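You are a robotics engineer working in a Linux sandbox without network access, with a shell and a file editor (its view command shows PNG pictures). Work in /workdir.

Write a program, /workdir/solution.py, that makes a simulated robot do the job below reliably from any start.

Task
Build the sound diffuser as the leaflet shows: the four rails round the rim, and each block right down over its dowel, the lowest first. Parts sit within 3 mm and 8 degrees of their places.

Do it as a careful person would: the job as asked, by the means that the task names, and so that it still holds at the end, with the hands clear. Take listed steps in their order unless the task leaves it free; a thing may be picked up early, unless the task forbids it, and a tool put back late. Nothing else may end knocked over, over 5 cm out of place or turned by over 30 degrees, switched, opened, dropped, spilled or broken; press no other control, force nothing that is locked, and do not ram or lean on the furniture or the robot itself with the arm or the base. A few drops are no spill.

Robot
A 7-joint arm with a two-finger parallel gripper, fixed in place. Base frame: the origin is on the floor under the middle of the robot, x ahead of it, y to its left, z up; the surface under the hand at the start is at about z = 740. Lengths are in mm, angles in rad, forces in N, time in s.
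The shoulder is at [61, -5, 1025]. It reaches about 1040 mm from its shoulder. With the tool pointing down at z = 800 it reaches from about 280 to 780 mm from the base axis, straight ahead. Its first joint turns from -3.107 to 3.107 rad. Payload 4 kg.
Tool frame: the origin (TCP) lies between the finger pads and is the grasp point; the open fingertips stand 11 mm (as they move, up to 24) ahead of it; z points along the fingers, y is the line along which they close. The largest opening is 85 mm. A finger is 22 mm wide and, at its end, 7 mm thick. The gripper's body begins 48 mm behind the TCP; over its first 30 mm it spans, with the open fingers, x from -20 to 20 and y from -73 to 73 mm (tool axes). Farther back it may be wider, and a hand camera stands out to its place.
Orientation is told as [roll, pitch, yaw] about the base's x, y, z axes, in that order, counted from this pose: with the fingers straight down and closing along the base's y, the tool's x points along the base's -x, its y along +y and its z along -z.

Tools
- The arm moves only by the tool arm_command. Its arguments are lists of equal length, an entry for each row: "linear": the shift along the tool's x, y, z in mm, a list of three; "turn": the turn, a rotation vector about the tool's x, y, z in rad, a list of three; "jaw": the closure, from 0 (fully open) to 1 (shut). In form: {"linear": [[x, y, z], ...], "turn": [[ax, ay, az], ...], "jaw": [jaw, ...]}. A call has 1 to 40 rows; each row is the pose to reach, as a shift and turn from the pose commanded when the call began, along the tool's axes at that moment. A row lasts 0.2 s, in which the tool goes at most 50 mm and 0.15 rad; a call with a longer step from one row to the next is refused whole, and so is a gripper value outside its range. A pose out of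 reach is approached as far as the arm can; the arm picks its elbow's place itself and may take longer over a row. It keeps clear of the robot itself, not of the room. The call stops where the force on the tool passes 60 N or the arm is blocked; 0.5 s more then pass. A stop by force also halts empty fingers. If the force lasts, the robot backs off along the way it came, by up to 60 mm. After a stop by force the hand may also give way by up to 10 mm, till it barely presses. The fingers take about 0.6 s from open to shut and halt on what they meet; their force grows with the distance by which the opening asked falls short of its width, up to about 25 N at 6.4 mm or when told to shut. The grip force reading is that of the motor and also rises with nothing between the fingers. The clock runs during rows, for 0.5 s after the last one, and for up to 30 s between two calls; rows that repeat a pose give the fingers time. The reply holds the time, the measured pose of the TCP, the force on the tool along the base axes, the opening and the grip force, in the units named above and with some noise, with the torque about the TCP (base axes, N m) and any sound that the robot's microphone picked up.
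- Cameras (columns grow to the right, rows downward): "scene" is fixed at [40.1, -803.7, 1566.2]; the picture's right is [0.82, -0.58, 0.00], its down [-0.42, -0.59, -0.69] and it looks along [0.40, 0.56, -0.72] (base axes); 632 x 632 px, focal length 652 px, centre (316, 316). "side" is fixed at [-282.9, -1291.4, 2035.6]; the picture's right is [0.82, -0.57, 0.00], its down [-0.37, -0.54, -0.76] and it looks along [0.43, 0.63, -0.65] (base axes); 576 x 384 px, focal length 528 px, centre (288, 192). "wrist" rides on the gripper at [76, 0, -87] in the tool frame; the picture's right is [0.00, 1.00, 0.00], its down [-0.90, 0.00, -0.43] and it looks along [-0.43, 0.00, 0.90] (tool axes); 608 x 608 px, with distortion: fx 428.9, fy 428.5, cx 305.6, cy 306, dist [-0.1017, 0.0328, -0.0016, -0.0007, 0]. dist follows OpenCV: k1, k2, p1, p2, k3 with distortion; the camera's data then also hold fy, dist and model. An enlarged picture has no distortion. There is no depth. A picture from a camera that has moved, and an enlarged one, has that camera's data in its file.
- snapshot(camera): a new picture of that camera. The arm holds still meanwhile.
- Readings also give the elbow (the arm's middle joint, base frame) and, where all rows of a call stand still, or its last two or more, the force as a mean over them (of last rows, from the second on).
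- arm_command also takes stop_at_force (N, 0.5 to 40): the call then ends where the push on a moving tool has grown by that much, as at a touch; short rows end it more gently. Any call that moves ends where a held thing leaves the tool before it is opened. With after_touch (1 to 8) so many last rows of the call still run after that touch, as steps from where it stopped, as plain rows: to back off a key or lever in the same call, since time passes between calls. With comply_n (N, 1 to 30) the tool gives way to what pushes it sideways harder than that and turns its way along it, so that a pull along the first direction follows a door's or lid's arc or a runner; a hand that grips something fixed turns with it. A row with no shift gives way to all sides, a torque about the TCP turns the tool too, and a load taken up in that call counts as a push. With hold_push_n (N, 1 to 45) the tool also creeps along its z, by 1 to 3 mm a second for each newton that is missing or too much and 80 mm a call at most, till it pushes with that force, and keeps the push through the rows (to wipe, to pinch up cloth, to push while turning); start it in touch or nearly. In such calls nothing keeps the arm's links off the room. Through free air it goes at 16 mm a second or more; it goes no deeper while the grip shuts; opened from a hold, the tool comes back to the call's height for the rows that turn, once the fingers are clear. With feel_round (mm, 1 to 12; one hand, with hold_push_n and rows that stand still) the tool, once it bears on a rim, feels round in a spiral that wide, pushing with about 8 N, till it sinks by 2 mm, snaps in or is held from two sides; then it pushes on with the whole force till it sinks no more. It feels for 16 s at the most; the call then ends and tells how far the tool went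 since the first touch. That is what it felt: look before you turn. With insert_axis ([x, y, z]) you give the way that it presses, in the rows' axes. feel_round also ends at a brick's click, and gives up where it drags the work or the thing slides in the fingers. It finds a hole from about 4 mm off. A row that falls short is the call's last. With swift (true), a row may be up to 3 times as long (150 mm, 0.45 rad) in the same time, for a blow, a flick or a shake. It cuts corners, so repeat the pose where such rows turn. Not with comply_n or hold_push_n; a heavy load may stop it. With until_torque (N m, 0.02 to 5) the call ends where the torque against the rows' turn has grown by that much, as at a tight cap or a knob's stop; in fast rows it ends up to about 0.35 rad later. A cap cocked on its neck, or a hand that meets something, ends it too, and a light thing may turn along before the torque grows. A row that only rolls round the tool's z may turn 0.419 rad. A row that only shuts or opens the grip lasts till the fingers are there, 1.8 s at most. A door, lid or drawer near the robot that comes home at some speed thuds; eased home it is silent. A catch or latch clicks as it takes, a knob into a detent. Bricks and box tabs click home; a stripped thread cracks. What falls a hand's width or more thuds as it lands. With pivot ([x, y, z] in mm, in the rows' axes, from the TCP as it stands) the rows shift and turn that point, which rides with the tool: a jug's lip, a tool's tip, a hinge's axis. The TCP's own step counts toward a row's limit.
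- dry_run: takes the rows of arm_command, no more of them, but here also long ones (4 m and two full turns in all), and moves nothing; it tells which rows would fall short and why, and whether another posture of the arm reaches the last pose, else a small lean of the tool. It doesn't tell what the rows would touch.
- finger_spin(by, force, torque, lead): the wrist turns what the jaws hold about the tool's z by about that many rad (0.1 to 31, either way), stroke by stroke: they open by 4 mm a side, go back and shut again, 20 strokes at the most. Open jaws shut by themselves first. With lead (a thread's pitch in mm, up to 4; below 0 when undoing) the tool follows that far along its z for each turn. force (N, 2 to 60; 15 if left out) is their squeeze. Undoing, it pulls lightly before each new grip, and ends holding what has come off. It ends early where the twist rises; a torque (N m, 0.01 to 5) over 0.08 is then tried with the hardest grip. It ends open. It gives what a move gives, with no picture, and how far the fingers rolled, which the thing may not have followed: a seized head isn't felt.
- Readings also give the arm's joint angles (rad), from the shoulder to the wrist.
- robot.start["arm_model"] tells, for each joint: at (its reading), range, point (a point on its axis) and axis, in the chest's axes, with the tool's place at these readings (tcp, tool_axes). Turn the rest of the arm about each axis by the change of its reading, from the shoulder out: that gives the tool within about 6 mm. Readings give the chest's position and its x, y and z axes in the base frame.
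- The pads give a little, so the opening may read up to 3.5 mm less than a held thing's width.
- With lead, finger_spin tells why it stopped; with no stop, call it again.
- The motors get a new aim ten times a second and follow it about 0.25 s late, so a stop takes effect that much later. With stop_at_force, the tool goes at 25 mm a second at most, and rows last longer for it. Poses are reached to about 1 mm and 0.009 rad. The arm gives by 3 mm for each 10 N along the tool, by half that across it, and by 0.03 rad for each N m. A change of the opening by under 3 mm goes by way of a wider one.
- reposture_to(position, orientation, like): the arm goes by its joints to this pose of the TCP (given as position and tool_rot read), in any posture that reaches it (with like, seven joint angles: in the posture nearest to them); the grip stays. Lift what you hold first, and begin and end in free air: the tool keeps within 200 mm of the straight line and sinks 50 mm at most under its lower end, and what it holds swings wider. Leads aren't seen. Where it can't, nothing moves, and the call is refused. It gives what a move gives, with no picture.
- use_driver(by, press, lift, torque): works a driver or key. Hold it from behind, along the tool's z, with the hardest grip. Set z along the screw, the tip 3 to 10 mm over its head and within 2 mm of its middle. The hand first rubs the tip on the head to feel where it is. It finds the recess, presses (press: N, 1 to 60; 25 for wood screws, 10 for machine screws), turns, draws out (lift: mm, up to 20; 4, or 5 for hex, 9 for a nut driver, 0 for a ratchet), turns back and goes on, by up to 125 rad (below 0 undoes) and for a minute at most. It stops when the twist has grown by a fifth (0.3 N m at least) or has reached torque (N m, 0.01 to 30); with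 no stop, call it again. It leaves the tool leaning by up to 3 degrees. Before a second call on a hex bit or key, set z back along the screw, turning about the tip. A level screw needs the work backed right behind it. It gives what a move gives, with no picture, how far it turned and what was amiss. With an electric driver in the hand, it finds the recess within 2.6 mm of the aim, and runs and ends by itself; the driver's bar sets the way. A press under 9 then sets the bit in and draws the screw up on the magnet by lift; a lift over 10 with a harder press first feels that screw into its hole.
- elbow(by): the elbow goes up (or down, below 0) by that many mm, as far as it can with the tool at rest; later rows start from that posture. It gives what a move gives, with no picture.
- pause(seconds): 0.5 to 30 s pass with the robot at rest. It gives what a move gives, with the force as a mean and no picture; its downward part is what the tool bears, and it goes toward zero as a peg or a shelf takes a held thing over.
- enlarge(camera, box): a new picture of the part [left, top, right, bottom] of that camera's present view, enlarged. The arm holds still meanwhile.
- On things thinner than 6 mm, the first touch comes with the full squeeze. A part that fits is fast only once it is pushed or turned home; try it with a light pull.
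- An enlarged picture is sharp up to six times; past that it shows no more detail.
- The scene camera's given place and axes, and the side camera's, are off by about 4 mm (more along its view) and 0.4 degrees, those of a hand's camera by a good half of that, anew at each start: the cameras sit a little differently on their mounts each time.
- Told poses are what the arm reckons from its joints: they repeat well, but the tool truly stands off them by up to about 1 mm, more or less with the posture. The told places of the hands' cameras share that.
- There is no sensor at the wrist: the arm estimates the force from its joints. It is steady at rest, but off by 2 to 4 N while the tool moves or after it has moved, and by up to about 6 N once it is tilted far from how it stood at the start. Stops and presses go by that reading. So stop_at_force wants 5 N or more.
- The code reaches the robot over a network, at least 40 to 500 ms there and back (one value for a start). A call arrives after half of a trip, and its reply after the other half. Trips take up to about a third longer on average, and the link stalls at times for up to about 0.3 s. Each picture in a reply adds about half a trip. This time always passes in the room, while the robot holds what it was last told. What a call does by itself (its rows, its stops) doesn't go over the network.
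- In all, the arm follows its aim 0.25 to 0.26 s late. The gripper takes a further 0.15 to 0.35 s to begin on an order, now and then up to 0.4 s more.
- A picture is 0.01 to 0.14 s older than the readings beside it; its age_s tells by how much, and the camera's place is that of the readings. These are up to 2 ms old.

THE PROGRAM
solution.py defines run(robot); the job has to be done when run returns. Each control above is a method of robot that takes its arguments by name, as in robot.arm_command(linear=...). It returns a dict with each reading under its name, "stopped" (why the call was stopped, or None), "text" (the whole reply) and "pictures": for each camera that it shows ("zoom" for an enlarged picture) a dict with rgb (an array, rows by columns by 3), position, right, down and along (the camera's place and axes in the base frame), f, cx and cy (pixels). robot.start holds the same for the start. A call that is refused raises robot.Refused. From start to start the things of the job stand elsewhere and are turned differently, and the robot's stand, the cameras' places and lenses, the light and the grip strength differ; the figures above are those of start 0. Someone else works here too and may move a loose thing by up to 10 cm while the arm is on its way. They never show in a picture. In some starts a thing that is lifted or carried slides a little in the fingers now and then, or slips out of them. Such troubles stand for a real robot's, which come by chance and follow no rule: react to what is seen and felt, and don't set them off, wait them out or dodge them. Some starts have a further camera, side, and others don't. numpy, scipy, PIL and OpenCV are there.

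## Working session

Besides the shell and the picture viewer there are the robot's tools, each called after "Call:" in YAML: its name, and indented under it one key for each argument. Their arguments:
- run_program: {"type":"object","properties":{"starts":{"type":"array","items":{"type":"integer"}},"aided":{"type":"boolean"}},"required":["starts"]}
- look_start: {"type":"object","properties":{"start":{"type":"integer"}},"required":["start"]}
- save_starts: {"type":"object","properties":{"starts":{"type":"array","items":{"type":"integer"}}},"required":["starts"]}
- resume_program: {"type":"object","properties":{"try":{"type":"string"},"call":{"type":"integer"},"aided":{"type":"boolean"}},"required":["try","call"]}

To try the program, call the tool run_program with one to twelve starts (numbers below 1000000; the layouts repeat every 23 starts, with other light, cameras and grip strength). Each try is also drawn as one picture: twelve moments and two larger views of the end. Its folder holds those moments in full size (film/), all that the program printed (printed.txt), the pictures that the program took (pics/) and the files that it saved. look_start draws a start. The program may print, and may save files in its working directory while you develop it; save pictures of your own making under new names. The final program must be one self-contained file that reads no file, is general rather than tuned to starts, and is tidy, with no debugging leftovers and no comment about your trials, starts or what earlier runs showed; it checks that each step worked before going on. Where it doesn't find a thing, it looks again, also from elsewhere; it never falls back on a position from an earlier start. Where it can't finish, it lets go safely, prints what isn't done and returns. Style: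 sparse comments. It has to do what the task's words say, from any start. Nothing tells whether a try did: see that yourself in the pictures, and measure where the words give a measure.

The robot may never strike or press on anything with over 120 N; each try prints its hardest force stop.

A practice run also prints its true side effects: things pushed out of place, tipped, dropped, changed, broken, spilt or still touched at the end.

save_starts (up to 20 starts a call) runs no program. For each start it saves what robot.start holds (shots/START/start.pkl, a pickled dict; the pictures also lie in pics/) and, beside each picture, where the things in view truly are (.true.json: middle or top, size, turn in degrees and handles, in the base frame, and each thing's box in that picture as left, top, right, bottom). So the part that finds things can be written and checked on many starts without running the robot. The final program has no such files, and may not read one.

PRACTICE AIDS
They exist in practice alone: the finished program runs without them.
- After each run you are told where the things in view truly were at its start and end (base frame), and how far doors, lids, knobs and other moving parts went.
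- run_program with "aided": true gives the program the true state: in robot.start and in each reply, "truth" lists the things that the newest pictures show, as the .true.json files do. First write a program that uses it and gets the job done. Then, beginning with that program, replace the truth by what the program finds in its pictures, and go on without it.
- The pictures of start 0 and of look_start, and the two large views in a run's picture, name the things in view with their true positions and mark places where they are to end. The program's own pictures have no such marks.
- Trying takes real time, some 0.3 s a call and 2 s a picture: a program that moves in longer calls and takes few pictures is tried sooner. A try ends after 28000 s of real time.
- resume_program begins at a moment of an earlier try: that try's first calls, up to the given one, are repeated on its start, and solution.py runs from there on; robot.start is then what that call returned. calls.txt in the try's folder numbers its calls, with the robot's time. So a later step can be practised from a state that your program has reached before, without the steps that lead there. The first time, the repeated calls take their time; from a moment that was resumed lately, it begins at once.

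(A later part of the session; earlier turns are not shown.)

```bash
cd /workdir; cat dev/p3_arm.py; cat dev/p4_bench.py
```

```text
# ---------------------------------------------------------------- the arm


class Trouble(Exception):
    """A step did not work."""


def wrist_roll(pose, stretch=724.0):
    """The last joint's angle with the elbow up; nan where the pose is out of reach."""
    fingers = pose.R[:, 2]
    span = pose.p - WRIST_BACK * fingers - SHOULDER
    distance, along = norm(span), unit(span)
    if not 290 < distance < stretch or np.hypot(*span[:2]) < 200:
        return np.nan
    ahead = (distance ** 2 + FOREARM ** 2 - UPPER_ARM ** 2) / (2 * distance * FOREARM)
    forearm = ahead * along - np.sqrt(1 - ahead ** 2) * unit(UP - along[2] * along)
    hinge = unit(np.cross(fingers, forearm))
    if not 0.3 < np.arccos(forearm @ fingers) < 1.95 or hinge @ unit(np.cross(span, UP)) < 0:
        return np.nan
    return np.arctan2(hinge @ pose.R[:, 0], hinge @ pose.R[:, 1]) * -1


def reachable(pose, stretch=724.0):
    return abs(wrist_roll(pose, stretch)) < 2.8


def to_ring(pose):
    """A pose of the hand as radius, bearing and height, with its yaw and lean counted from the bearing."""
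    fingers, angle = pose.R[:, 2], bearing(pose.p)
    lean = unit(np.cross(fingers, UP)) * np.arccos(np.clip(-fingers[2], -1, 1))
    yaw = hand_yaw(Pose(R=turn(-lean) @ pose.R))
    return np.array([radius(pose.p), angle, pose.p[2], (yaw - angle) % (2 * np.pi), *(lean @ about_z(angle))[:2]])


def from_ring(x):
    return Pose(polar(*x[:3]), about_z(x[1]) @ turn([x[4], x[5], 0.0]) @ hand_axes(x[3]))


def over(pose, z):
    return Pose((*pose.p[:2], z), pose.R)


def raised(pose, body, floor):
    """The pose, lifted until no part of the body is under the floor."""
    corners = np.vstack([box.corners() for box in body])
    return pose.shifted(UP * max(0.0, floor - pose.out(corners)[:, 2].min()))


def route(start, goal, body, floor, obstacles):
    """A way over the floor and round the obstacles, drawn in toward the robot and higher up where need be."""
    room = min(20.0, *(clearance(placed(body, pose), obstacles) - 1 for pose in (start, goal)))
    detours = ((2000, 0), (650, 0), (560, 0), (480, 0), (400, 0), (480, 100), (400, 180))
    for lean, (inner, higher) in itertools.product((1.0, 0.3), detours):
        a, b = (to_ring(raised(pose, body, floor)) for pose in (start, goal))
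        keys = [a] + [np.r_[min(x[0], inner), x[1], x[2] + higher, x[3], lean * x[4:]] for x in (a, b)] + [b]
        path = [from_ring(a)]
        for x, y in zip(keys, keys[1:]):
            change = y - x
            count = int(np.ceil(max(norm(change[:3] * (1, max(x[0], y[0]), 1)) / 38,
                                    np.hypot(change[1] + change[3], norm(change[4:])) / 0.12)))
            path += [raised(from_ring(x + change * k / count), body, floor) for k in range(1, count + 1)]
        rolls = np.array([wrist_roll(pose, 731.0) for pose in path[1:]])
        if (np.abs(rolls) < 3.0).all() and (np.abs(np.diff(rolls)) < 1.0).all() and \
                all(clearance(placed(body, pose), obstacles) > room for pose in path):
            return path + [goal]
    raise Trouble("no free way")


class Arm:
    """Rows count from the commanded pose, which is never told; aim is its estimate from the readings."""

    def __init__(self, robot):
        self.robot = robot
        self.jaw = 0.0
        self.read(robot.start)
        self.forget()

    def read(self, reply):
        self.pose = Pose(reply["position"], Rotation.from_euler("xyz", reply["tool_rot"]).as_matrix() @ DOWN)
        self.width = reply["gripper_width"]
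        self.joints = np.array(reply["joint angles"])
        self.force = np.array(reply["ft_force"])
        self.stopped = reply["stopped"]

    def forget(self):
        self.aim = self.pose
        self.doubt = np.ones(2)  # of the aim's place and turn, in variances of a reading

    def send(self, rows, options):
        local = [self.aim.inverse() @ row for row in rows]
        reply = self.robot.arm_command(linear=[row.p.tolist() for row in local],
                                       turn=[turn_of(row.R).tolist() for row in local],
                                       jaw=[self.jaw] * len(rows), **options)
        self.read(reply)
        goal = rows[-1]
        miss, twist = self.pose.p - goal.p, turn_of(self.pose.R @ goal.R.T)
        trace("  move", reply["t"], len(rows), goal.p, "miss", miss, twist * 1000, "F", self.force, self.width, reply["finger_force"], self.joints.round(1), options, (self.stopped or "")[:70])  # dev
        if self.stopped or norm(miss) > 5 or norm(twist) > 0.03:
            self.forget()
            return False
        self.doubt += (0.1 + (norm(local[-1].p) / 200) ** 2, 0.03)
        gain = self.doubt / (self.doubt + 1)
        self.aim = Pose(goal.p + gain[0] * miss, turn(gain[1] * twist) @ goal.R)
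        self.doubt = gain
        return True

    def follow(self, path, step=42.0, guard=None, **options):
        """Goes through the poses, a step to a row; False if it was stopped or fell short."""
        if guard:
            options["stop_at_force"] = guard
        rows, last = [], self.aim
        for pose in path:
            count = int(max(norm(pose.p - last.p) / step, norm(turn_of(pose.R @ last.R.T)) / 0.13)) + 1
            rows += [last.toward(pose, k / count) for k in range(1, count + 1)]
            last = pose
        while rows:
            count = 1
            while count < min(40, len(rows)) and norm(turn_of(rows[count].R @ self.aim.R.T)) < 2.9:
                count += 1
            if not self.send(rows[:count], options):
                return False
            rows = rows[count:]
        return True

    def rise(self, by, step=12.0):
        return self.follow([self.aim.shifted(by * UP)], step)

    def open_to(self, width):
        self.jaw = float(np.clip(1 - width / OPENING, 0, 1))
        self.follow([self.aim] * 3)

    def straighten(self):
        """Brings the elbow back up where it has swung aside."""
        if abs(self.joints[2]) > 0.45:
            self.read(self.robot.elbow(by=150))
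            self.forget()
            trace("  elbow", self.joints)  # dev

    def home(self):
        """The elbow-up posture, above and near the robot."""
        place = polar(400, bearing(self.pose.p), 1100)
        self.follow([over(self.aim, max(self.aim.p[2], 1000)), Pose(place, self.aim.R)])
        roll = float(np.clip(self.joints[6], -2.5, 2.5))
        axes = hand_axes(bearing(place) + np.pi + roll)
        self.read(self.robot.reposture_to(
            position=place.tolist(), orientation=Rotation.from_matrix(axes @ DOWN).as_euler("xyz").tolist(),
            like=[float(bearing(place)), 0.15, 0.0, 1.55, 0.0, 1.45, roll]))
        self.forget()
        trace("  home", self.joints)  # dev


# ---------------------------------------------------------------- keeping track of things

HELD_FAST = (1.5, 0.3, 0.5, 0.005, 0.003, 0.005)
HELD_LOOSELY = (5.0, 0.5, 5.0, 0.008, 0.12, 0.008)
ON_TABLE = (5.0, 5.0, 0.6, 0.002, 0.002, 0.04)
SEATED = (0.7, 0.7, 0.0, 0.0, 0.0, 0.04)
ALL_ROUND, IN_BETWEEN = (0.7, 2.2, 4.1, 5.6), (0.45, 1.5, 3.1, 4.8)  # yaws of the hand


def kit_bearing(robot):
    """Where the kit lies as seen from the robot, by its teal blocks in the scene camera's picture."""
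    view = View(robot.start["pictures"]["scene"])
    teal = cv2.erode(np.uint8(view.red < -0.4), np.ones((2, 2)))
    pixels = np.argwhere(teal)[:, ::-1]
    spots = view.on_level(pixels, TABLE + 40) if len(pixels) else np.zeros((0, 3))
    spots = spots[radius(spots) < 1000]
    if len(spots) < 20:
        return bearing(robot.start["position"])
    return float(np.percentile(bearing(spots.T), (10, 90)).mean())


class Bench:
    """What stands where, as far as the pictures have shown."""

    def __init__(self, robot):
        self.robot = robot
        self.arm = Arm(robot)
        self.mount = Pose()
        self.grey = None
        self.board = self.leaflet = None
        self.held = None  # in the tool frame
        self.loose = []
        self.seated = {}  # by kind and quarter
        self.outline = None  # of the part of the table where things have stood

    def assembly(self):
        return [self.board] + list(self.seated.values()) if self.board else []

    def sheets(self):
        return [self.leaflet] if self.leaflet else []

    def things(self, but=None):
        return [box for box in self.assembly() + self.sheets() + self.loose if box is not but]

    def in_hand(self, view):
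        return [self.held.moved(view.tool)] if self.held else []

    def open_places(self, kinds=STEPS):
        return [(kind, quarter) for kind in kinds for quarter in range(4) if (kind, quarter) not in self.seated]

    def bare_dowels(self):
        return np.vstack([np.zeros((0, 3))] + [dowel_feet(self.board, *key) for key in self.open_places()])

    def skyline(self):
        """The height at which the hand and its load pass over every part."""
        if not self.leaflet:
            return TABLE + LEAFLET_SIZE[1]
        return max([TABLE + SIZES["brown"][2]] + [box.top for box in self.things(but=self.leaflet)]) + 14

    def body(self):
        return hand_boxes(self.arm.width) + ([self.held] if self.held else [])

    def travel(self, goal):
        """Lifts the hand over everything and takes it to the goal, or as near above it as the skyline allows."""
        arm, body, floor = self.arm, self.body(), self.skyline()
        goal = raised(goal, body, floor)
        start = raised(arm.aim, body, floor)
        if start.p[2] > arm.aim.p[2] + 2 and not arm.follow([start], 20.0):
            raise Trouble("the hand was held up as it rose")
        arm.straighten()
        if not arm.follow(route(arm.aim, goal, body, floor, self.sheets())):
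            raise Trouble("the hand was held up on its way")

    def look(self):
        picture = self.robot.snapshot(camera="wrist")["pictures"]["wrist"]
        known = self.things() + ([self.held.moved(self.arm.pose)] if self.held else [])
        view = View(picture, self.mount, self.arm.width, known, self.grey)
        self.grey = view.grey
        keep(self, picture)  # dev
        return view

    def look_at(self, target, distance, yaws, slant=0.2):
        """Views of a spot, one for each yaw of the hand from which it can be seen."""
        sight = CAMERA.p + distance * np.array([-np.sin(slant), 0.0, np.cos(slant)])
        views = []
        for yaw in sorted(yaws, reverse=bool(to_ring(self.arm.pose)[3] > np.pi)):
            for lean in (0.0, 0.15, 0.3, -0.15, 0.45, 0.6):
                axes = from_ring([0.0, bearing(target), 0.0, yaw, 0.0, -lean]).R
                pose = raised(Pose(target - axes @ sight, axes), self.body(), self.skyline())
                if reachable(pose) and radius(pose.p) < 740 and clearance(placed(self.body(), pose), self.sheets()) > 35:
                    self.travel(pose)
                    views.append(self.look())
                    break
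        return views

    def sweep(self, middle, offsets, r, distance):
        """Views along an arc about the robot, begun at its nearer end."""
        angles = middle + np.array(offsets)
        if abs(angles[-1] - bearing(self.arm.pose.p)) < abs(angles[0] - bearing(self.arm.pose.p)):
            angles = angles[::-1]
        yaw = 0.5 if to_ring(self.arm.pose)[3] < np.pi else 2 * np.pi - 0.5
        return [view for angle in angles for view in self.look_at(polar(r, angle, TABLE), distance, [yaw])]

    def overview(self, middle):
        return (self.sweep(middle, (-0.9, -0.45, 0.0, 0.45, 0.85), 470, 460)
                + self.sweep(middle, (-0.65, -0.25, 0.15, 0.5), 790, 500))

    def set_mount(self, views, board):
        showing = [view for view in views if view.sees(all_dowels(board)).sum() > 5]
        self.mount, board, agreement = calibrate(showing, board, self.loose, self.mount)
        for view in views:
            view.pose = view.told @ self.mount
        trace("mount", self.mount.p, turn_of(self.mount.R) * 1000, "board", board.p, board.pose.yaw, agreement, len(showing))  # dev
        return board if agreement > 0.5 else None

    def survey(self):
        """Finds the board, the leaflet and the parts, and how the wrist camera truly sits."""
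        self.arm.home()
        middle = kit_bearing(self.robot)
        for shift in (0.0, 0.2, -0.9, 0.9):
            views = self.overview(middle + shift)
            board = find_board(views)
            self.board = board and self.set_mount(views, board)
            if self.board:
                break
        else:
            raise Trouble("the board is not to be seen")
        scene = View(self.robot.snapshot(camera="scene")["pictures"]["scene"])
        behind = self.board.p + about_z(bearing(self.board.p)) @ (250, 0, 50)
        self.leaflet = find_leaflet([scene] + [view for view in views if view.sees(behind[None])[0]], self.board)
        trace("leaflet", self.leaflet.p, self.leaflet.quality)  # dev
        self.take_stock(views)
        for attempt in range(3):
            yaws = (0.5, 1.5, 2.6, 3.7, 4.8, 5.78)[::1 if to_ring(self.arm.pose)[3] < np.pi else -1]
            close = [view for k, yaw in enumerate(yaws)
                     for view in self.look_at(self.board.p, (250, 330)[k % 2], [yaw])]
            board = find_board(close)
            board = board and self.set_mount(close, board)
            if board:
                self.board = board
                break
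        else:
            raise Trouble("the board can't be measured")
        for view in views:
            view.pose = view.told @ self.mount
        self.take_stock(views + close)
        if self.missing():
            self.search(self.board.p)
        corners = np.vstack([box.corners() for box in self.things(but=self.leaflet)])
        self.outline = cv2.convexHull(np.float32(corners[:, :2]))

    def compare(self, views, rests=(False,)):
        """Refines the loose parts by the views; returns those that have gone and those that have come."""
        gone, carried = [], [box for view in views for box in self.in_hand(view)]
        for part in self.loose:
            others = self.things(but=part) + carried
            showing = [view for view in views if visible(view, part, others) > 0.45]
            if showing:
                found = part.moved(fit(showing, [part], FLAT, (4.0, 2.0, 1.0), others)[0])
                seen, part.quality = rate(showing, found, others)
                if part.quality > 0.5:
                    part.pose = oriented(showing, found, others)
                elif part.quality < 0.3 and seen > 0.6:
                    gone.append(part)
        known = [box for box in self.things() if box not in gone] + carried
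        new = [box for kind in STEPS for view in views for lying in rests if not (lying and kind == "rail")
               for box in guesses(view, kind, known, lying)]
        come = pick_out(views, new, known)
        for part in come:
            part.pose = oriented(views, part, known + [box for box in come if box is not part])
        if gone or come:  # dev
            trace("stock: gone", [(b.kind, b.p.round(), round(b.quality, 2)) for b in gone], "come", [(b.kind, b.p.round(), round(b.quality, 2), b.pose.R[2].round(1)) for b in come])  # dev
        return gone, come

    def take_stock(self, views, fallen=False):
        """Brings the list of loose parts up to date, and tells whether it changed."""
        gone, come = self.compare(views, (False, True) if fallen else (False,))
        self.loose = [part for part in self.loose if part not in gone] + come
        for kind in self.missing() if fallen else ():
            part = find_fallen(views, kind, self.things())
            if part:
                part.pose = oriented(views, part, self.things())
                self.loose.append(part)
                come.append(part)
                trace("fallen found", kind, part.p, part.pose.R[2])  # dev
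        return bool(gone or come)

    def missing(self):
        parts = self.loose + list(self.seated.values()) + ([self.held] if self.held else [])
        return [kind for kind in STEPS if sum(part.kind == kind for part in parts) < 4]

    def suspects(self, views, near):
        """Spots that show the colour of a missing part, the nearest first."""
        spots = [view.on_level([pixels.mean(0)], TABLE + 25)[0] for kind in self.missing() for view in views
                 for pixels, _ in patches(view, kind, look_alikes(kind, self.things()))]
        distinct = []
        for spot in sorted(spots, key=lambda spot: norm(spot - near)):
            if all(norm(spot - other) > 120 for other in distinct):
                distinct.append(spot)
        return distinct

    def search(self, spot):
        """Looks round a spot, and over the whole table if a part stays missing; tells whether anything changed."""
        def look_round(point, distance, yaws):
            return self.take_stock(self.look_at(np.r_[point[:2], TABLE + 15], distance, yaws, 0.4), True)

        changed = look_round(spot, 340, ALL_ROUND)
        if self.missing():
            views = self.overview(bearing(self.board.p))
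            for suspect in self.suspects(views, spot)[:3]:
                changed |= bool(self.missing()) and look_round(suspect, 280, IN_BETWEEN)
            changed |= bool(self.missing()) and self.take_stock(views, True)
        return changed

    def holding(self):
        return bool(self.held) and abs(self.arm.width - grip_width(self.held) + 1) < 3.5

    def sight_held(self, view):
        """Measures how the part sits in the fingers, taking it to have slid only where that fits clearly better."""
        def settle(shift, sigma, reaches):
            box = self.held.moved(view.tool @ nudge(shift))
            box = box.moved(fit([view], [box], sigma, reaches, self.things(), frame=view.tool)[0])
            box.quality = Edges(view, [box], (), self.things(), 1.0).sharpness() * likeness(view, box, self.things())
            return box

        if not self.holding():
            raise Trouble("the part has slipped out of the fingers")
        best = settle(np.zeros(6), HELD_FAST, (1.5, 0.8))
        needed = best.quality + 0.15
        for x, z, pitch in itertools.product((0, -7, 7), (0, 7, -7), (0, 0.2, -0.2)):
            if best.quality > 0.78:
                break
            box = settle([x, 0, z, 0, pitch, 0], HELD_LOOSELY, (4.0, 2.5, 1.2, 0.8))
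            if box.quality > max(needed, best.quality):
                best = box
        held = best.moved(view.tool.inverse())
        trace("held", held.kind, round(needed - 0.15, 2), round(best.quality, 2), "shift", held.p - self.held.p, turn_of(held.pose.R @ self.held.pose.R.T) * 1000)  # dev
        if best.quality > 0.3:
            self.held = held
        return best.quality > 0.3

    def sight_board(self, view, near):
        """Measures the board and all that is seated on it, most closely about a spot; False if it isn't there."""
        screens = self.loose + self.in_hand(view)
        trust = [1.0] + [0.2] * len(self.seated)
        best = 0.0, Pose()
        # Edges repeat all over the board, so each search is a narrow one, from a start of its own.
        for x, y in sorted(itertools.product(range(-6, 7, 2), repeat=2), key=lambda shift: np.hypot(*shift))[:29]:
            start = Pose((x, y, 0.0))
            motion = fit([view], placed(self.assembly(), start), ON_TABLE, (1.6, 1.0, 0.8), screens,
                         start.out(self.bare_dowels()), Pose(near), trust)[0] @ start
            edges = Edges(view, placed(self.assembly(), motion), motion.out(self.bare_dowels()), screens, 1.5)
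            agreement = edges.agreeing().sum() / (len(edges.points) + 5)
            if agreement > best[0]:
                best = agreement, motion
            if agreement > 0.8:
                break
        agreement, motion = best
        trace("board", round(agreement, 2), (x, y), "shift", motion.out(near) - near, turn_of(motion.R) * 1000)  # dev
        if agreement > 0.55:
            self.move_assembly(motion)
        return agreement > 0.55

    def move_assembly(self, motion):
        for box in self.assembly():
            box.pose = motion @ box.pose

    def sitting(self, view, key):
        """The part in a place as a view shows it, how much of it shows, and how surely it sits right down there."""
        place = place_on(self.board, *key)
        others = self.things(but=self.seated.get(key)) + self.in_hand(view)
        part = place.moved(fit([view], [place], SEATED, (2.5, 1.2, 0.8), others)[0])
        sureness = Edges(view, [part], (), others, 1.0).sharpness() * ramp(likeness(view, part, others), 0.25, 0.5)
        close = norm(part.p - place.p) < 1.6 and abs(wrap(part.pose.yaw - place.pose.yaw)) < 0.12
        return part, visible(view, part, others), sureness * close

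    def review(self):
        """Looks at the board from all sides, finds it again if it was moved, and settles which places are filled."""
        views = self.look_at(self.board.p + 30 * UP, 310, ALL_ROUND, 0.2 if self.held else 0.35)
        if sum(self.sight_board(view, self.board.p) for view in views) < 0.6 * len(views):
            board = None if self.seated else find_board(views)
            motion = board.pose @ self.board.pose.inverse() if board else find_moved(views, self.assembly())
            self.move_assembly(motion)
            if sum(self.sight_board(view, self.board.p) for view in views) < 0.6 * len(views):
                self.move_assembly(motion.inverse())
        keys = list(self.seated) + self.open_places(self.missing())
        findings = [[self.sitting(view, key)[1:] for key in keys] for view in views if self.sight_board(view, self.board.p)]
        if not findings:
            raise Trouble("the board is not to be found")
        for key, (seen, sureness) in zip(keys, np.reshape(findings, (len(findings), -1, 2)).transpose(1, 2, 0)):
            sureness = seen @ sureness / max(seen.sum(), 1e-9)
            trace("review", key, round(seen.sum(), 1), round(sureness, 2))  # dev
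            if seen.sum() > 0.8 and sureness < 0.35:
                self.seated.pop(key, None)
            elif seen.sum() > 0.8 and sureness > 0.6:
                self.seated.setdefault(key, place_on(self.board, *key))
```

```bash
cd /workdir; cat dev/p6_job.py
```

```text
class Planner(Bench):
    def __init__(self, robot):
        super().__init__(robot)
        self.mishaps = []  # poses of the hand at which a step failed

    def fixtures(self):
        """The assembly and the leaflet, with the space that it leans over."""
        x, y, _ = self.leaflet.p
        away = about_z(self.leaflet.pose.yaw)
        stand = Box(Pose((x, y, TABLE + 60) + away @ (60, 0, 0), away), (120, LEAFLET_SIZE[0], 120))
        return self.assembly() + [self.leaflet, stand]

    def obstacles(self, but=None):
        return self.fixtures() + [part for part in self.loose if part is not but]

    def dowels(self):
        return [Box(Pose(foot + UP * DOWEL_HEIGHT / 2, self.board.pose.R), (7, 7, DOWEL_HEIGHT))
                for foot in self.bare_dowels()]

    def unease(self, pose):
        """A cost for nearing the wrist's limit, and for repeating what has failed."""
        repeats = sum(norm(pose.p - other.p) < 12 and norm(turn_of(pose.R @ other.R.T)) < 0.2 for other in self.mishaps)
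        return max(0.0, abs(wrist_roll(pose)) - 2.3) + 4 * repeats

    def seats(self, held, but=None):
        """Ways to bring a part held like this to a place: cost, quarter and the tool's pose."""
        found, width = [], grip_width(held)
        body, obstacles, dowels = hand_boxes(width) + [held], self.obstacles(but), self.dowels()
        for kind, quarter in self.open_places([held.kind]):
            place = place_on(self.board, kind, quarter)
            if clearance([place], [part for part in self.loose if part is not but]) < 0.5:
                continue
            for pose in spins(place):
                pose = pose @ held.pose.inverse()
                if workable(pose, body, self.skyline()) and reachable(pose.shifted(40 * UP), 720.0):
                    room = min(hand_room(pose, width, width + 6, obstacles) - 1,
                               hand_room(pose, width, width + 6, dowels) + 1)
                    if room > ROOM - 1:
                        outward = unit(pose.p - self.board.p)[:2] @ pose.R[:2, 0]
                        cost = crowding(room + 3) - 0.4 * outward - radius(pose.p) / 200 + self.unease(pose)
                        found.append((cost, quarter, pose))
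        return found

    def best_grasp(self, grasps, obstacles, suits=None):
        """The best of the ways to take a part, of those that suit what is to be done with it."""
        grasps = sorted(grasps, key=lambda grasp: grasp.cost)
        if grasps and clearance([grasps[0].part], [self.board]) < 40:
            obstacles = obstacles + self.dowels()
        best = None
        for grasp in grasps:
            if best and grasp.cost >= best.cost:
                break
            pose, width = grasp.pose, grasp.width
            hand = hand_boxes(width + 9)
            if not workable(pose, hand + [grasp.held], self.skyline()) or lowest(placed(hand, pose)) < TABLE + 5 \
                    or clearance(hand, [grasp.held]) < 4:
                continue
            rooms = {margin: hand_room(pose, width, width + margin, obstacles) for margin in (16, 9)}
            margin = min(rooms, key=lambda m: crowding(rooms[m]) - m / 7)
            grasp.opening = width + margin
            grasp.cost += crowding(rooms[margin]) + (margin < 16) + self.unease(pose)
            if rooms[margin] > ROOM and not (best and grasp.cost >= best.cost) and (not suits or suits(grasp)):
                best = grasp
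        return best

    def seating_grasp(self, part, origin=None):
        """The best way to take a part that lets it go straight to a place; origin is where it stands now."""
        origin = origin or part
        return self.best_grasp(pinches(part) if part.upright else [], self.obstacles(but=origin),
                               lambda grasp: in_sight(grasp.held, grasp.width) and self.seats(grasp.held, origin))

    def on_table(self, box):
        return all(cv2.pointPolygonTest(self.outline, (float(x), float(y)), True) > -15
                   for x, y, _ in box.corners()[[0, 3, 5, 6]])

    def can_set(self, held, spot, obstacles):
        pose, width = spot.pose @ held.pose.inverse(), grip_width(held)
        return (workable(pose, hand_boxes(width) + [held], self.skyline()) and clearance([spot], obstacles) > 20
                and hand_room(pose, width, width + 12, obstacles) > 2 * ROOM)

    def free_spot(self, held, attitude, origin=None, away_from=None):
        """A roomy spot within easy reach for a part held like this, where it can be turned on if need be."""
        obstacles = self.obstacles(but=origin)
        height = np.abs(attitude[2]) @ held.half
        spots = [held.at(Pose(polar(r, angle, TABLE + height), about_z(angle + yaw) @ attitude))
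                 for r in range(380, 700, 35) for angle in bearing(self.board.p) + np.arange(-1.2, 1.21, 0.08)
                 for yaw in np.arange(8) * np.pi / 4]
        spots = [spot for spot in spots if self.on_table(spot)]
        room = gaps(spots, obstacles).min(1)
        merit = np.minimum(room, 70) - 100 * (room < 22) - np.array([abs(radius(spot.p) - 520) / 10 for spot in spots])
        if origin and origin.upright:
            merit -= 100 * (gaps(spots, [origin])[:, 0] < 15)
        if away_from:
            merit += 0.5 * np.minimum(gaps(spots, [away_from])[:, 0], 260)
        usable = (spots[k] for k in np.argsort(-merit)[:600] if self.can_set(held, spots[k], obstacles))
        usable = list(itertools.islice(usable, 60)) if turns_left(held.kind, attitude[2]) else usable
        for spot in usable:
            if spot.upright or self.best_grasp(turning_pinches(spot), obstacles):
                return spot
        return None

    def plan_shift(self, part, away_from=None):
        """A grasp and a spot for setting a part down elsewhere, nearer to upright if it isn't."""
        obstacles, spots = self.obstacles(but=part), {}

        def spot_for(grasp):
            key = tuple(np.round(grasp.held.pose.R, 1).ravel())
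            if key not in spots:
                spots[key] = self.free_spot(grasp.held, resting(grasp.held)[0], part, away_from)
            return spots[key] if spots[key] and self.can_set(grasp.held, spots[key], obstacles) else None

        grasp = self.best_grasp(turning_pinches(part), obstacles, spot_for) or \
            self.best_grasp(pinches(part), obstacles, spot_for)
        return grasp and (grasp, spot_for(grasp))

    def approaches(self, part):
        """Ways to get at a part if no loose thing were near: the room that each needs, and the pull if it is one."""
        fixtures, hand = self.fixtures(), hand_boxes(HOOK)
        grasp = self.best_grasp(pinches(part), fixtures)
        if grasp:
            yield placed(hand_boxes(grasp.opening), grasp.pose), None
        if part.kind == "rail" and part.top < TABLE + 25 and radius(part.p) > 680:
            for end in (-1, 1):
                way, swept, zone = [], [], []
                for pose, swung in pull_way(part, end, self.skyline()):
                    boxes = placed(hand, pose) + [swung] * (len(way) > 1)
                    if clearance(boxes, fixtures) < 8:
                        break
                    way, swept, zone = way + [pose], swept + [swung], zone + boxes
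                    if len(way) > 4 and self.best_grasp(pinches(swept[-3], PITCHES[:8]), fixtures):
                        break
                if len(way) > 4:
                    yield zone, (way, swept[-1])

    def blockers(self, zone, but):
        found = [part for part in self.loose if part is not but and clearance(zone, [part]) < 6]
        return sorted(found, key=lambda part: -part.top)


# ---------------------------------------------------------------- the job

TOUCH, PUSH = 7.0, 14.0  # N
RETRIES = ((0, 0, 0), (0, 0, 0), (0.8, 0, 0), (-0.8, 0, 0), (0, 0.8, 0), (0, -0.8, 0))  # in the tool frame
MOST_MOVES, MOST_SETBACKS = 18, 5  # from one seated part to the next


class Job(Planner):
    def __init__(self, robot):
        super().__init__(robot)
        self.checked = False  # whether a search has just borne out what is known
        self.target = None  # the pose that the hand is making for

    def advance(self):
        """Does the next thing toward seating the lowest part that is still wanted."""
        kind = self.open_places()[0][0]
        parts = sorted((part for part in self.loose if part.kind == kind), key=lambda part: radius(part.p))
        strays = self.blockers([Box(self.board.pose.shifted(70 * UP), (204, 204, 104))], None)
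        for group in (strays, parts):
            grasps = [grasp for grasp in (self.seating_grasp(part) for part in group if part.kind == kind) if grasp]
            if grasps:
                return self.take(min(grasps, key=lambda grasp: grasp.cost)) and self.seat()
            for part in group:
                shift = self.plan_shift(part)
                if shift and (group is strays or not part.upright or self.seating_grasp(shift[1], part)):
                    return self.take(shift[0]) and self.set_down(shift[1])
        options = sorted(((self.blockers(zone, part), part, pull) for part in parts for zone, pull in self.approaches(part)),
                         key=lambda option: len(option[0]) + (len(option[2][0]) / 6 if option[2] else 0))
        for boxes, margin in (([place_on(self.board, *key) for key in self.open_places([kind])], 45), (parts, 100)):
            options += [(self.blockers([Box(box.pose, 2 * (box.half + margin))], box), box, None) for box in boxes if parts]
        for blockers, part, pull in options:
            if pull and not blockers:
                return self.pull(part, *pull)
            for blocker in blockers:
                shift = self.plan_shift(blocker, away_from=part)
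                if shift:
                    return self.take(shift[0]) and self.set_down(shift[1])
        raise Trouble(f"no {kind} part can be {'taken' if parts else 'found'}")

    def undisturbed(self, part):
        """Looks whether the part and its surroundings are as thought; if not, finds out how they are."""
        axis = part.pose.R[:, 2]
        gone, come = self.compare([self.look()])
        trace("part", round(part.quality, 2))  # dev
        as_thought = part.quality > 0.25 if self.checked else part.quality > 0.5 and not gone and not come
        if as_thought and axis @ part.pose.R[:, 2] > 0.9:
            return True
        self.checked = not self.search(part.p)
        return False

    def descend(self, *path, step=8.0):
        """Goes over the first pose and down through them all, feeling its way."""
        if not self.arm.follow([over(path[0], self.arm.aim.p[2]), *path], step, TOUCH):
            raise Trouble("the hand met something on its way down")

    def take(self, grasp):
        arm, part = self.arm, grasp.part
        trace("take", part.kind, part.p, "ring", to_ring(grasp.pose), "held", grasp.held.p, "open", grasp.opening, round(grasp.cost, 1))  # dev

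        def feasible():
            return self.undisturbed(part) and \
                hand_room(grasp.pose, grasp.width, grasp.opening, self.obstacles(but=part)) > ROOM - 1.5

        self.target, arm.jaw = grasp.pose, 0.0
        self.travel(grasp.above)
        if not feasible():
            return False
        arm.open_to(grasp.opening)
        self.descend(grasp.above)
        if not feasible():
            return False
        self.descend(grasp.above, grasp.pose, step=4.0)
        self.loose.remove(part)
        self.held, self.checked = grasp.held, False
        arm.open_to(0.0)
        if not (self.holding() and arm.rise(25.0, 6.0) and self.holding()):
            raise Trouble("the part did not come up in the fingers")
        return True

    def let_go(self):
        """Opens the fingers a little and lifts them off the part."""
        arm, part = self.arm, self.held.moved(self.arm.pose)
        arm.open_to(arm.width + 7)
        self.held = None
        arm.follow([raised(arm.aim, finger_boxes(arm.width), part.top + 15)], 6.0)
        return part

    def line_up(self, key):
        """Measures part and board in one picture; gives the hand's pose that seats it, and how far off it is now."""
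        view = self.look()
        if not self.sight_held(view):
            raise Trouble("the part in the hand can't be made out")
        if not self.sight_board(view, place_on(self.board, *key).p):
            raise Trouble("the board is not where it was")
        place, width = place_on(self.board, *key), grip_width(self.held)
        goal = min((pose @ self.held.pose.inverse() for pose in spins(place)),
                   key=lambda pose: norm(turn_of(pose.R @ self.target.R.T)))
        return goal, self.held.moved(view.tool).p - place.p, \
            reachable(goal, 730.0) and hand_room(goal, width, width + 6, self.obstacles()) > 0

    def seat(self):
        arm, kind = self.arm, self.held.kind
        seats = self.seats(self.held)
        if not seats:
            raise Trouble("the part can't reach a place as it is held")
        _, quarter, self.target = min(seats, key=lambda seat: seat[0])
        key = kind, quarter
        trace("seat", kind, quarter, to_ring(self.target))  # dev
        self.travel(self.target)
        goal, off, roomy = self.line_up(key)
        way = way_in(place_on(self.board, *key), list(self.seated.values()))
        if roomy:
            self.descend(goal.shifted(way[0] + UP))
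            goal, off, roomy = self.line_up(key)
        for aside in RETRIES:
            if not roomy:
                raise Trouble("the part has slid too far in the fingers")
            path = [goal.shifted(goal.R @ aside + offset) for offset in way[-2 if off[2] < DOWEL_HEIGHT + 2 else 0:]]
            arm.follow([over(arm.aim, path[0].p[2])] + path, 1.8, PUSH)
            goal, off, roomy = self.line_up(key)
            trace("reached", kind, aside, off, "by tool", arm.pose.p - goal.p)  # dev
            if off[2] < 2 and norm(off[:2]) < 2.5:
                break
        else:
            raise Trouble("the part does not go down")
        self.let_go()
        self.seated[key] = place_on(self.board, *key)
        view = self.look()
        found = self.sight_board(view, self.seated[key].p)
        part, seen, sureness = self.sitting(view, key)
        trace("seated", kind, place_on(self.board, *key).pose.into(part.p), round(wrap(part.pose.yaw - self.seated[key].pose.yaw) * 1000), round(seen, 2), round(sureness, 2))  # dev
        if found and sureness > 0.45:
            self.seated[key] = part
        else:
            self.review()
        if key not in self.seated:
            raise Trouble("the part does not sit right")
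        return True

    def set_down(self, spot=None):
        """Sets the part down at a spot, or at another if that one turns out not to be free."""
        arm = self.arm
        for attempt in range(3):
            spot = spot or next(filter(None, (self.free_spot(self.held, R) for R in resting(self.held))), None)
            if not spot:
                break
            self.target = spot.pose @ self.held.pose.inverse()
            trace("set down", spot.p, spot.pose.R[2], to_ring(self.target))  # dev
            self.travel(self.target)
            view = self.look()
            slack = 3.0 if self.sight_held(view) else 25.0
            self.take_stock([view])
            if self.can_set(self.held, spot, self.obstacles()):
                goal = spot.pose @ self.held.pose.inverse()
                self.descend(goal.shifted((slack + 5) * UP))
                arm.follow([goal.shifted(-min(slack, 4.0) * UP)], 1.6, TOUCH)
                if arm.pose.p[2] > goal.p[2] + slack + 1:
                    raise Trouble("the part met something on its way down")
                self.let_go()
                self.loose.append(spot)
                return True
            spot = None
        raise Trouble("there is no room on the table")

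    def pull(self, rail, way, result):
        arm, told = self.arm, rail.p
        trace("pull", rail.p, result.p, to_ring(way[0]), to_ring(way[-1]))  # dev
        self.target, arm.jaw = way[0], 0.0
        self.travel(way[0])
        if not self.undisturbed(rail):
            return False
        way = [pose.shifted(rail.p - told) for pose in way]
        arm.open_to(HOOK)
        self.descend(way[0], step=5.0)
        drawn = arm.follow(way[1:], 4.0, 2 * TOUCH)
        back = arm.aim.shifted(-6 * unit(way[-1].p - way[-2].p))
        arm.follow([back, raised(back, self.body(), rail.top + 25)], 5.0)
        rail.pose, self.checked, arm.jaw = result.pose, False, 0.0
        self.search(result.p)
        if not drawn:
            raise Trouble("the rail was held up")
        return True

    def clear_off(self):
        """Lifts the hand straight out of where it is, with the part if it still has it."""
        arm = self.arm
        arm.follow([arm.aim] * 3)
        if not self.holding():
            self.held = None
            if arm.jaw == 1 and arm.width > 5:
                arm.open_to(arm.width + 7)
        arm.follow([raised(arm.aim, self.body(), self.skyline())], 8.0)
        if not self.holding():
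            self.held = None
            arm.open_to(OPENING)

    def recover(self, spot, afresh):
        """Frees the hand after a step that went wrong at a spot, and looks how things stand."""
        self.clear_off()
        if afresh:
            self.arm.home()
        self.checked = False
        if self.held or norm((spot - self.board.p)[:2]) < 220:
            self.review()
        if self.held:
            self.set_down()
        self.search(spot)

    def build(self):
        """Works until a last look finds every place filled, or until nothing more comes of it."""
        self.survey()
        record = moves = setbacks = 0
        mishap = None
        while moves < MOST_MOVES and setbacks < MOST_SETBACKS:
            moves += 1
            try:
                if mishap is not None:
                    self.recover(mishap, afresh=setbacks > 1)
                    mishap = None
                elif self.open_places():
                    self.advance()
                else:
                    self.review()
                    if not self.open_places():
                        return
            except (Trouble, self.robot.Refused) as trouble:
                print(f"Setback: {trouble}.")
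                trace("TROUBLE", trouble)  # dev
                setbacks += 1
                mishap = self.arm.pose.p if mishap is None else mishap
                self.mishaps += [self.target] if self.target else []
            if len(self.seated) > record:
                record, moves, setbacks = len(self.seated), 0, 0
        raise Trouble("nothing more comes of it")

    def withdraw(self):
        """Puts down what the hand still holds, and takes the hand clear."""
        arm = self.arm
        if self.held:
            self.clear_off()
        if self.held:
            try:
                self.set_down()
            except Trouble:
                arm.follow([over(arm.aim, TABLE)], 4.0, TOUCH)
                self.let_go()
        arm.follow([raised(arm.aim, self.body(), self.skyline() + 60)], 10.0)


def run(robot):
    job = Job(robot)
    try:
        job.build()
    except (Trouble, robot.Refused) as trouble:
        print(f"Stopped: {trouble}.")
        trace("Stopped", trouble)  # dev
    finally:
        job.withdraw()
    keep(job, None)  # dev
    wanted = [f"{len(job.open_places([kind]))} x {kind}" for kind in STEPS if job.open_places([kind])]
    print("Not seated: " + ", ".join(wanted) + "." if wanted else "All 20 parts are seated.")
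```

```bash
cd /workdir; sed -n 1,345p dev/p2_vision.py
```

```text
# ---------------------------------------------------------------- pictures


class View:
    """A picture with its camera. mount corrects the told place of the camera, in the camera's axes."""

    def __init__(self, picture, mount=Pose(), width=None, known=(), grey=None):
        self.told = Pose(picture["position"], Rotation.from_matrix(
            np.array([picture["right"], picture["down"], picture["along"]]).T).as_matrix())
        self.pose = self.told @ mount
        self.tool = self.told @ CAMERA.inverse()
        self.focal = np.array([picture["f"], picture.get("fy", picture["f"])])
        self.centre = np.array([picture["cx"], picture["cy"]]) - 0.5
        self.dist = np.array(picture.get("dist", np.zeros(5)), float)
        self.blind = [] if width is None else placed(finger_boxes(width), self.tool)
        self.rgb = np.asarray(picture["rgb"])[..., :3].astype(np.float32)
        self.shape = self.rgb.shape[:2]
        self.free = self.mask_behind(self.blind, 1.0) < 0.5
        logs = np.log(cv2.GaussianBlur(self.rgb, (0, 0), 1.0) + 3)
        bare = (self.free & ~self.outline(known, 10.0))[::4, ::4]
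        self.grey = self.neutral(logs[::4, ::4][bare]) if grey is None or bare.mean() > 0.08 else grey
        logs -= self.grey
        self.red, self.yellow = logs[..., 0] - logs[..., 1], logs[..., 1] - logs[..., 2]
        self.light = logs[..., 1]
        self.maps = {}

    @staticmethod
    def neutral(pixels):
        """The table's colour, as logarithms."""
        tint = -np.diff(pixels, axis=1)
        middle = np.zeros(2)
        keep = np.ones(len(pixels), bool)
        for limit in (0.28, 0.12):
            near = (norm(tint - middle) < limit) & (pixels[:, 1] > np.log(40))
            if near.sum() > 50:
                keep, middle = near, np.median(tint[near], axis=0)
        level = np.percentile(pixels[keep, 1], 60)
        return np.float32([level + middle[0], level, level - middle[1]])

    @property
    def eye(self):
        return self.pose.p

    def project(self, points, pose=None):
        local = (pose or self.pose).into(points)
        xy = local[..., :2] / np.maximum(local[..., 2:], 1.0)
        if self.dist.any():
            k1, k2, p1, p2, _ = self.dist
            x, y = xy[..., 0], xy[..., 1]
            r2 = np.minimum(x * x + y * y, 3.0)
            gain = 1 + k1 * r2 + k2 * r2 * r2
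            xy = np.stack([x * gain + 2 * p1 * x * y + p2 * (r2 + 2 * x * x),
                           y * gain + p1 * (r2 + 2 * y * y) + 2 * p2 * x * y], axis=-1)
        return np.clip(xy * self.focal + self.centre, -2e4, 2e4)

    def rays(self, pixels):
        xy = (np.asarray(pixels, float) - self.centre) / self.focal
        xy = cv2.undistortPoints(xy.reshape(-1, 1, 2), np.eye(3), self.dist).reshape(-1, 2)
        return np.c_[xy, np.ones(len(xy))] @ self.pose.R.T

    def on_level(self, pixels, z):
        rays = self.rays(pixels)
        return self.eye + rays * ((z - self.eye[2]) / np.minimum(rays[:, 2:], -1e-3))

    def scale(self, point):
        """Pixels to a mm."""
        return self.focal[0] / max(self.pose.into(point)[2], 30.0)

    def inside(self, pixels, margin=2.0):
        return ((pixels > margin) & (pixels < np.array(self.shape[::-1]) - 1 - margin)).all(-1)

    def sees(self, points, boxes=(), grow=0.5):
        return self.inside(self.project(points)) & ~hidden(points, self.eye, self.blind + list(boxes), grow)

    def mask_behind(self, boxes, grow, cell=4):
        rows, columns = self.shape
        if not boxes:
            return np.zeros(self.shape, np.float32)
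        v, u = np.mgrid[(cell - 1) / 2:rows:cell, (cell - 1) / 2:columns:cell]
        far = self.eye + 3000 * self.rays(np.c_[u.ravel(), v.ravel()])
        mask = hidden(far, self.eye, boxes, grow).reshape(u.shape).astype(np.float32)
        return cv2.resize(mask, (columns, rows))

    def outline(self, boxes, grow):
        mask = np.zeros(self.shape, np.uint8)
        for box in boxes:
            corners = box.pose.out(Box.SIGNS * (box.half + grow))
            if self.pose.into(corners)[:, 2].min() > 15:
                steps = np.linspace(0, 1, 5)[:, None, None, None]
                points = (corners[:, None] * steps + corners[None] * (1 - steps)).reshape(-1, 3)
                cv2.fillConvexPoly(mask, cv2.convexHull(np.int32(np.round(self.project(points)))), 1)
        return mask > 0

    def colour(self, kind):
        """How much each pixel looks like a thing of this kind, from 0 to 1."""
        if kind not in self.maps:
            red, yellow, light = self.red, self.yellow, self.light
            if kind == "teal":
                like = ramp(-red, 0.12, 0.3)
            elif kind == "warm":
                like = np.maximum(ramp(red, 0.28, 0.35), ramp(red, 0.1, 0.2) * ramp(yellow - 1.12 * red, 0.06, -0.04))
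            elif kind in ("orange", "brown"):
                glow = (yellow + 0.5 * light - 0.17) * (1 if kind == "orange" else -1)
                like = self.colour("warm") * ramp(glow, -0.16, -0.04)
            elif kind == "rail":
                like = ramp(yellow, 0.16, 0.27) * ramp(red, 0.39, 0.31) * ramp(yellow - 1.2 * red, -0.04, 0.06)
            else:
                like = ramp(np.hypot(red, yellow), 0.26, 0.16)
                like *= ramp(light, 0.04, 0.2) if kind == "white" else ramp(light, -0.2, -0.4)
            self.maps[kind] = like.astype(np.float32)
        return self.maps[kind]


def sample(image, pixels):
    grid = pixels.reshape(len(pixels), -1, 2).astype(np.float32)
    values = cv2.remap(image, grid, None, cv2.INTER_LINEAR, borderMode=cv2.BORDER_REPLICATE)
    return values.reshape(pixels.shape[:-1] + image.shape[2:])


# ---------------------------------------------------------------- fitting edges

CREASE, RIM, BRIGHT_RIM = 0, 1, 2
BLOOM = 0.3  # pixels by which white spreads over black


def box_marks(box, view):
    """Short pieces of the box's visible edges: middle, half span, a point inside, type and weight."""
    eye = box.pose.into(view.eye)
    scale = view.scale(box.p)
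    slant = np.abs(np.abs(eye) - box.half) / norm(eye)
    rows = []
    for a, i, j in ((0, 1, 2), (1, 2, 0), (2, 0, 1)):
        for si, sj in itertools.product((-1, 1), repeat=2):
            sees_i, sees_j = si * eye[i] > box.half[i], sj * eye[j] > box.half[j]
            if not (sees_i or sees_j):
                continue
            length = 2 * box.half[a] * scale * np.sqrt(1 - (eye[a] / norm(eye)) ** 2)
            if length < 7:
                continue
            # A face seen nearly edge on brings two edges too close together to tell apart.
            thin = min(2 * box.half[j] * slant[i] * scale if sees_i else 9,
                       2 * box.half[i] * slant[j] * scale if sees_j else 9)
            if thin < 3 and sees_i and sees_j:
                continue
            count = int(np.clip(length / 9, 1, 4 + box.half[a] / 3))
            span = 0.84 * box.half[a] / count
            corner = np.array([si, sj]) * box.half[[i, j]]
            bulge = unit(np.ones(2) if sees_i and sees_j else np.abs(corner - eye[[i, j]])[::-1])
            corner -= np.sign(corner) * ROUNDING * (1 - bulge)
            for k in range(count):
                row = np.zeros(11)
                row[[a, i, j]] = (2 * k + 1 - count) * span, *corner
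                row[3 + a] = span
                row[6 + a] = row[a]
                row[9:] = (CREASE, 0.25) if sees_i and sees_j else (RIM, 1.0 if thin >= 3 else 0.3)
                rows.append(row)
    rows = np.array(rows).reshape(-1, 11)
    return np.c_[box.pose.out(rows[:, :3]), rows[:, 3:6] @ box.pose.R.T, box.pose.out(rows[:, 6:9]), rows[:, 9:]]


def dowel_marks(feet, view):
    """The same for the outlines of dowels."""
    angles = np.arange(12) * np.pi / 6
    outward = np.tile(np.c_[np.cos(angles), np.sin(angles), 0 * angles], (len(feet), 1))
    feet = np.repeat(feet, len(angles), axis=0)
    along = np.cross(UP, outward)
    sight = unit(feet - view.eye)
    across = unit(np.cross(along, sight))
    across *= np.sign((across * outward).sum(1))[:, None]
    rings = np.array([feet + r * outward + z * UP for r, z in DOWEL_RINGS])
    points = rings[(unit(rings - view.eye) * across).sum(-1).argmax(0), np.arange(len(feet))]
    ones = np.ones(len(feet))
    return np.c_[points, 0.5 * along, points - 3 * outward, BRIGHT_RIM * ones, ones]


def find_edges(view, marks, reach, kind):
    """For each mark: its outward normal in the picture, the nearest good edge along it and its contrast."""
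    points, spans, inside, types = marks[:, :3], marks[:, 3:6], marks[:, 6:9], marks[:, 9]
    line = view.project(points[:, None] + np.linspace(-1, 1, 5)[:, None] * spans[:, None])
    normal = unit((line[:, -1] - line[:, 0]) @ np.array([[0.0, 1.0], [-1.0, 0.0]]))
    normal *= np.where(((line[:, 2] - view.project(inside)) * normal).sum(1) < 0, -1, 1)[:, None]
    offsets = np.arange(-round(2 * reach) - 5, round(2 * reach) + 6) / 2
    grid = line[:, :, None] + offsets[:, None] * normal[:, None, None]
    profile = sample(view.rgb, grid).mean(1)
    slope = 2 * ndimage.gaussian_filter1d(profile, 1.3, axis=1, order=1, mode="nearest")
    steep = np.where((types == BRIGHT_RIM)[:, None], np.maximum(-slope[..., :2].mean(-1), 0),
                     norm(slope) / np.sqrt(3))
    contrast = steep / (ndimage.uniform_filter1d(profile.mean(-1), 9, axis=1) + 15)
    merit = np.sqrt(contrast) * np.exp(-0.5 * (offsets / (0.9 * reach)) ** 2)
    if kind in ("rail", "orange", "teal", "brown"):
        like = sample(view.colour("warm" if kind in ("orange", "brown") else kind), grid).mean(1)
        within, beyond = np.roll(like, 4, axis=1), np.roll(like, -4, axis=1)
        merit *= np.where((types == RIM)[:, None], 0.15 + within * (1 - 0.6 * beyond),
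                          0.15 + np.minimum(within, beyond))
    merit *= (steep >= np.roll(steep, 1, axis=1)) & (steep > np.roll(steep, -1, axis=1))
    best = merit[:, 5:-5].argmax(1) + 5
    rows = np.arange(len(marks))
    before, peak, after = (steep[rows, best + k] for k in (-1, 0, 1))
    offset = offsets[best] + 0.25 * np.clip((after - before) / np.maximum(2 * peak - before - after, 1e-6), -1, 1)
    inner, outer = (profile[rows, best + k].mean(-1) + 5 for k in (-4, 4))
    offset -= BLOOM * (inner - outer) / (inner + outer)
    return normal, line[:, 2] + offset[:, None] * normal, contrast[rows, best] * (merit[rows, best] > 0)


class Edges:
    """The edges that a view shows near some boxes and dowels; trust is the weight of each box."""

    def __init__(self, view, boxes, feet, others, reach, trust=None):
        groups = [(box_marks(box, view), box, 1.0 if trust is None else trust[k]) for k, box in enumerate(boxes)]
        if len(feet):
            groups.append((dowel_marks(feet, view), None, 1.0))
        found = [np.zeros((0, 10))]
        for marks, box, weight in groups:
            screens = [b for b in list(boxes) + list(others) if b is not box]
            marks = marks[view.sees(marks[:, :3] + marks[:, 3:6], screens) & view.sees(marks[:, :3] - marks[:, 3:6], screens)]
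            if len(marks):
                pixels = np.clip(reach * view.scale(marks[:, :3].mean(0)), 2.0, 40.0)
                normal, edge, contrast = find_edges(view, marks, pixels, box.kind if box else None)
                found.append(np.c_[marks[:, :3], normal, edge, contrast, weight * marks[:, 10], marks[:, 9]])
        found = np.vstack(found)
        self.view = view
        self.points, self.normal, self.edge = found[:, :3], found[:, 3:5], found[:, 5:7]
        self.contrast, self.type = found[:, 7], found[:, 9]
        self.weight = found[:, 8] * ramp(self.contrast, 0.008, 0.04)

    def misfit(self, motion=Pose(), camera=None):
        return ((self.view.project(motion.out(self.points), camera) - self.edge) * self.normal).sum(1)

    def agreeing(self, tolerance=0.8):
        """Which marks have an edge within so many mm."""
        if not len(self.points):
            return np.zeros(0, bool)
        limit = max(1.0, tolerance * self.view.scale(self.points.mean(0)))
        return (np.abs(self.misfit()) < limit) & (self.contrast > 0.012)

    def sharpness(self):
        """The share of the marks that lie on an edge to a fraction of a pixel, all directions counting alike."""
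        if not len(self.points):
            return 0.0
        close = np.exp(-0.5 * (self.misfit() / 0.6) ** 2) * (self.contrast > 0.012)
        weight = np.where(self.type == CREASE, 0.7, 1.0) / ((self.normal @ self.normal.T) ** 2 > 0.7).sum(1)
        return float(weight @ close / (weight.sum() + weight.mean()))


def solve(misfit, weight, x, sigma, softness):
    """Robust least squares from x, with a prior about zero; parameters of no sigma stay as they are."""
    sigma = np.asarray(sigma, float)
    free = np.flatnonzero(sigma)
    x = x.copy()
    error = misfit(x)
    steps = 1e-3 * np.eye(len(x)) * sigma
    jacobian = np.array([(misfit(x + steps[k]) - error) * 1e3 for k in free]).T.reshape(len(error), len(free))
    prior, z = x[free] / sigma[free], np.zeros(len(free))
    for soft in (3 * softness, 2 * softness, softness, softness, softness):
        w = 4 * weight / (1 + ((error + jacobian @ z) / soft) ** 2) ** 1.5
        normal = jacobian.T @ (w[:, None] * jacobian) + np.eye(len(free))
        z = -np.linalg.solve(normal, jacobian.T @ (w * error) + prior)
    x[free] += z * sigma[free]
    spread = np.zeros(len(x))
    spread[free] = np.sqrt(np.diag(np.linalg.inv(normal))) * sigma[free]
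    return x, spread


def nudge(x):
    return Pose(x[:3], turn(x[3:6]))


def fit(views, boxes, sigma, reaches, others=(), feet=(), frame=None, trust=None):
    """The rigid motion that lays the boxes and dowels on their edges, and how uncertain it is.

    sigma tells how far they may be off along and about the frame's axes; reaches are search widths in mm.
    """
    frame = frame or Pose(boxes[0].p)
    back = frame.inverse()
    x, spread = np.zeros(6), np.array(sigma, float)
    for reach in reaches:
        motion = frame @ nudge(x) @ back
        moved_feet = motion.out(feet) if len(feet) else ()
        found = [Edges(view, placed(boxes, motion), moved_feet, others, reach, trust) for view in views]
        undo = motion.inverse()

        def misfit(y):
            change = frame @ nudge(y) @ back @ undo
            return np.concatenate([edges.misfit(change) for edges in found])

        softness = max(0.6, 0.25 * reach * views[0].scale(frame.p))
        x, spread = solve(misfit, np.concatenate([edges.weight for edges in found]), x, sigma, softness)
    return frame @ nudge(x) @ back, spread


def face_points(box, eye):
    """Points spread over the faces that look at the eye, their share of the view, and which face upward."""
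    local = box.pose.into(eye)
    points, shares, upward = [np.zeros((0, 3))], [np.zeros(0)], [np.zeros(0, bool)]
    for a, i, j in ((0, 1, 2), (1, 2, 0), (2, 0, 1)):
        if abs(local[a]) > box.half[a]:
            u, v = np.meshgrid(*(np.linspace(2.5 - box.half[k], box.half[k] - 2.5, int(3 + box.half[k] / 8))
                                 for k in (i, j)))
            face = np.zeros((u.size, 3))
            face[:, a], face[:, i], face[:, j] = np.sign(local[a]) * box.half[a], u.ravel(), v.ravel()
            points.append(box.pose.out(face))
            shares.append(np.full(u.size, box.half[i] * box.half[j] * (abs(local[a]) - box.half[a]) / u.size))
            upward.append(np.full(u.size, np.sign(local[a]) * box.pose.R[2, a] > 0.6))
    shares = np.concatenate(shares)
    return np.vstack(points), shares / max(shares.sum(), 1e-9), np.concatenate(upward)


def visible(view, box, others=()):
    points, shares, _ = face_points(box, view.eye)
    return float(shares[view.sees(points, others)].sum())


def likeness(view, box, others=()):
    """How well the colour agrees where the view shows the box."""
    points, shares, upward = face_points(box, view.eye)
    seen = view.sees(points, others)
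    if not seen.any():
        return 0.0
    pixels = view.project(points[seen])
    like = sample(view.colour(box.kind), pixels)
    if box.kind == "white":
        like = sample(ramp(np.hypot(view.red, view.yellow), 0.45, 0.25), pixels)
    elif box.kind in ("orange", "brown"):
        warm = sample(view.colour("warm"), pixels)
        like = np.where(upward[seen], 0.5 * (like + warm), warm)
    return float(np.average(like, weights=shares[seen] + 1e-9))


def judge(view, box, others=()):
    """How much of the box the view could show, and how well colour and edges agree with it there."""
    points, shares, _ = face_points(box, view.eye)
    seen = view.sees(points, others)
    if shares[seen].sum() < 0.1:
        return 0.0, 0.0
    edges = Edges(view, [box], (), others, 1.5)
    agreeing = edges.agreeing()
    if box.kind == "white" and len(agreeing):
        level = np.percentile(sample(view.light, view.project(points[seen])), 70)
        beyond = sample(view.light, edges.edge + 4 * edges.normal)
        agreeing &= ((edges.type == CREASE) | (beyond < level - 0.12)) & (level > -0.25)
    weight = np.where(edges.type == CREASE, 0.4, 1.0)
    return float(shares[seen].sum()), likeness(view, box, others) ** 2 * float(weight @ agreeing / (weight.sum() + 1))
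```

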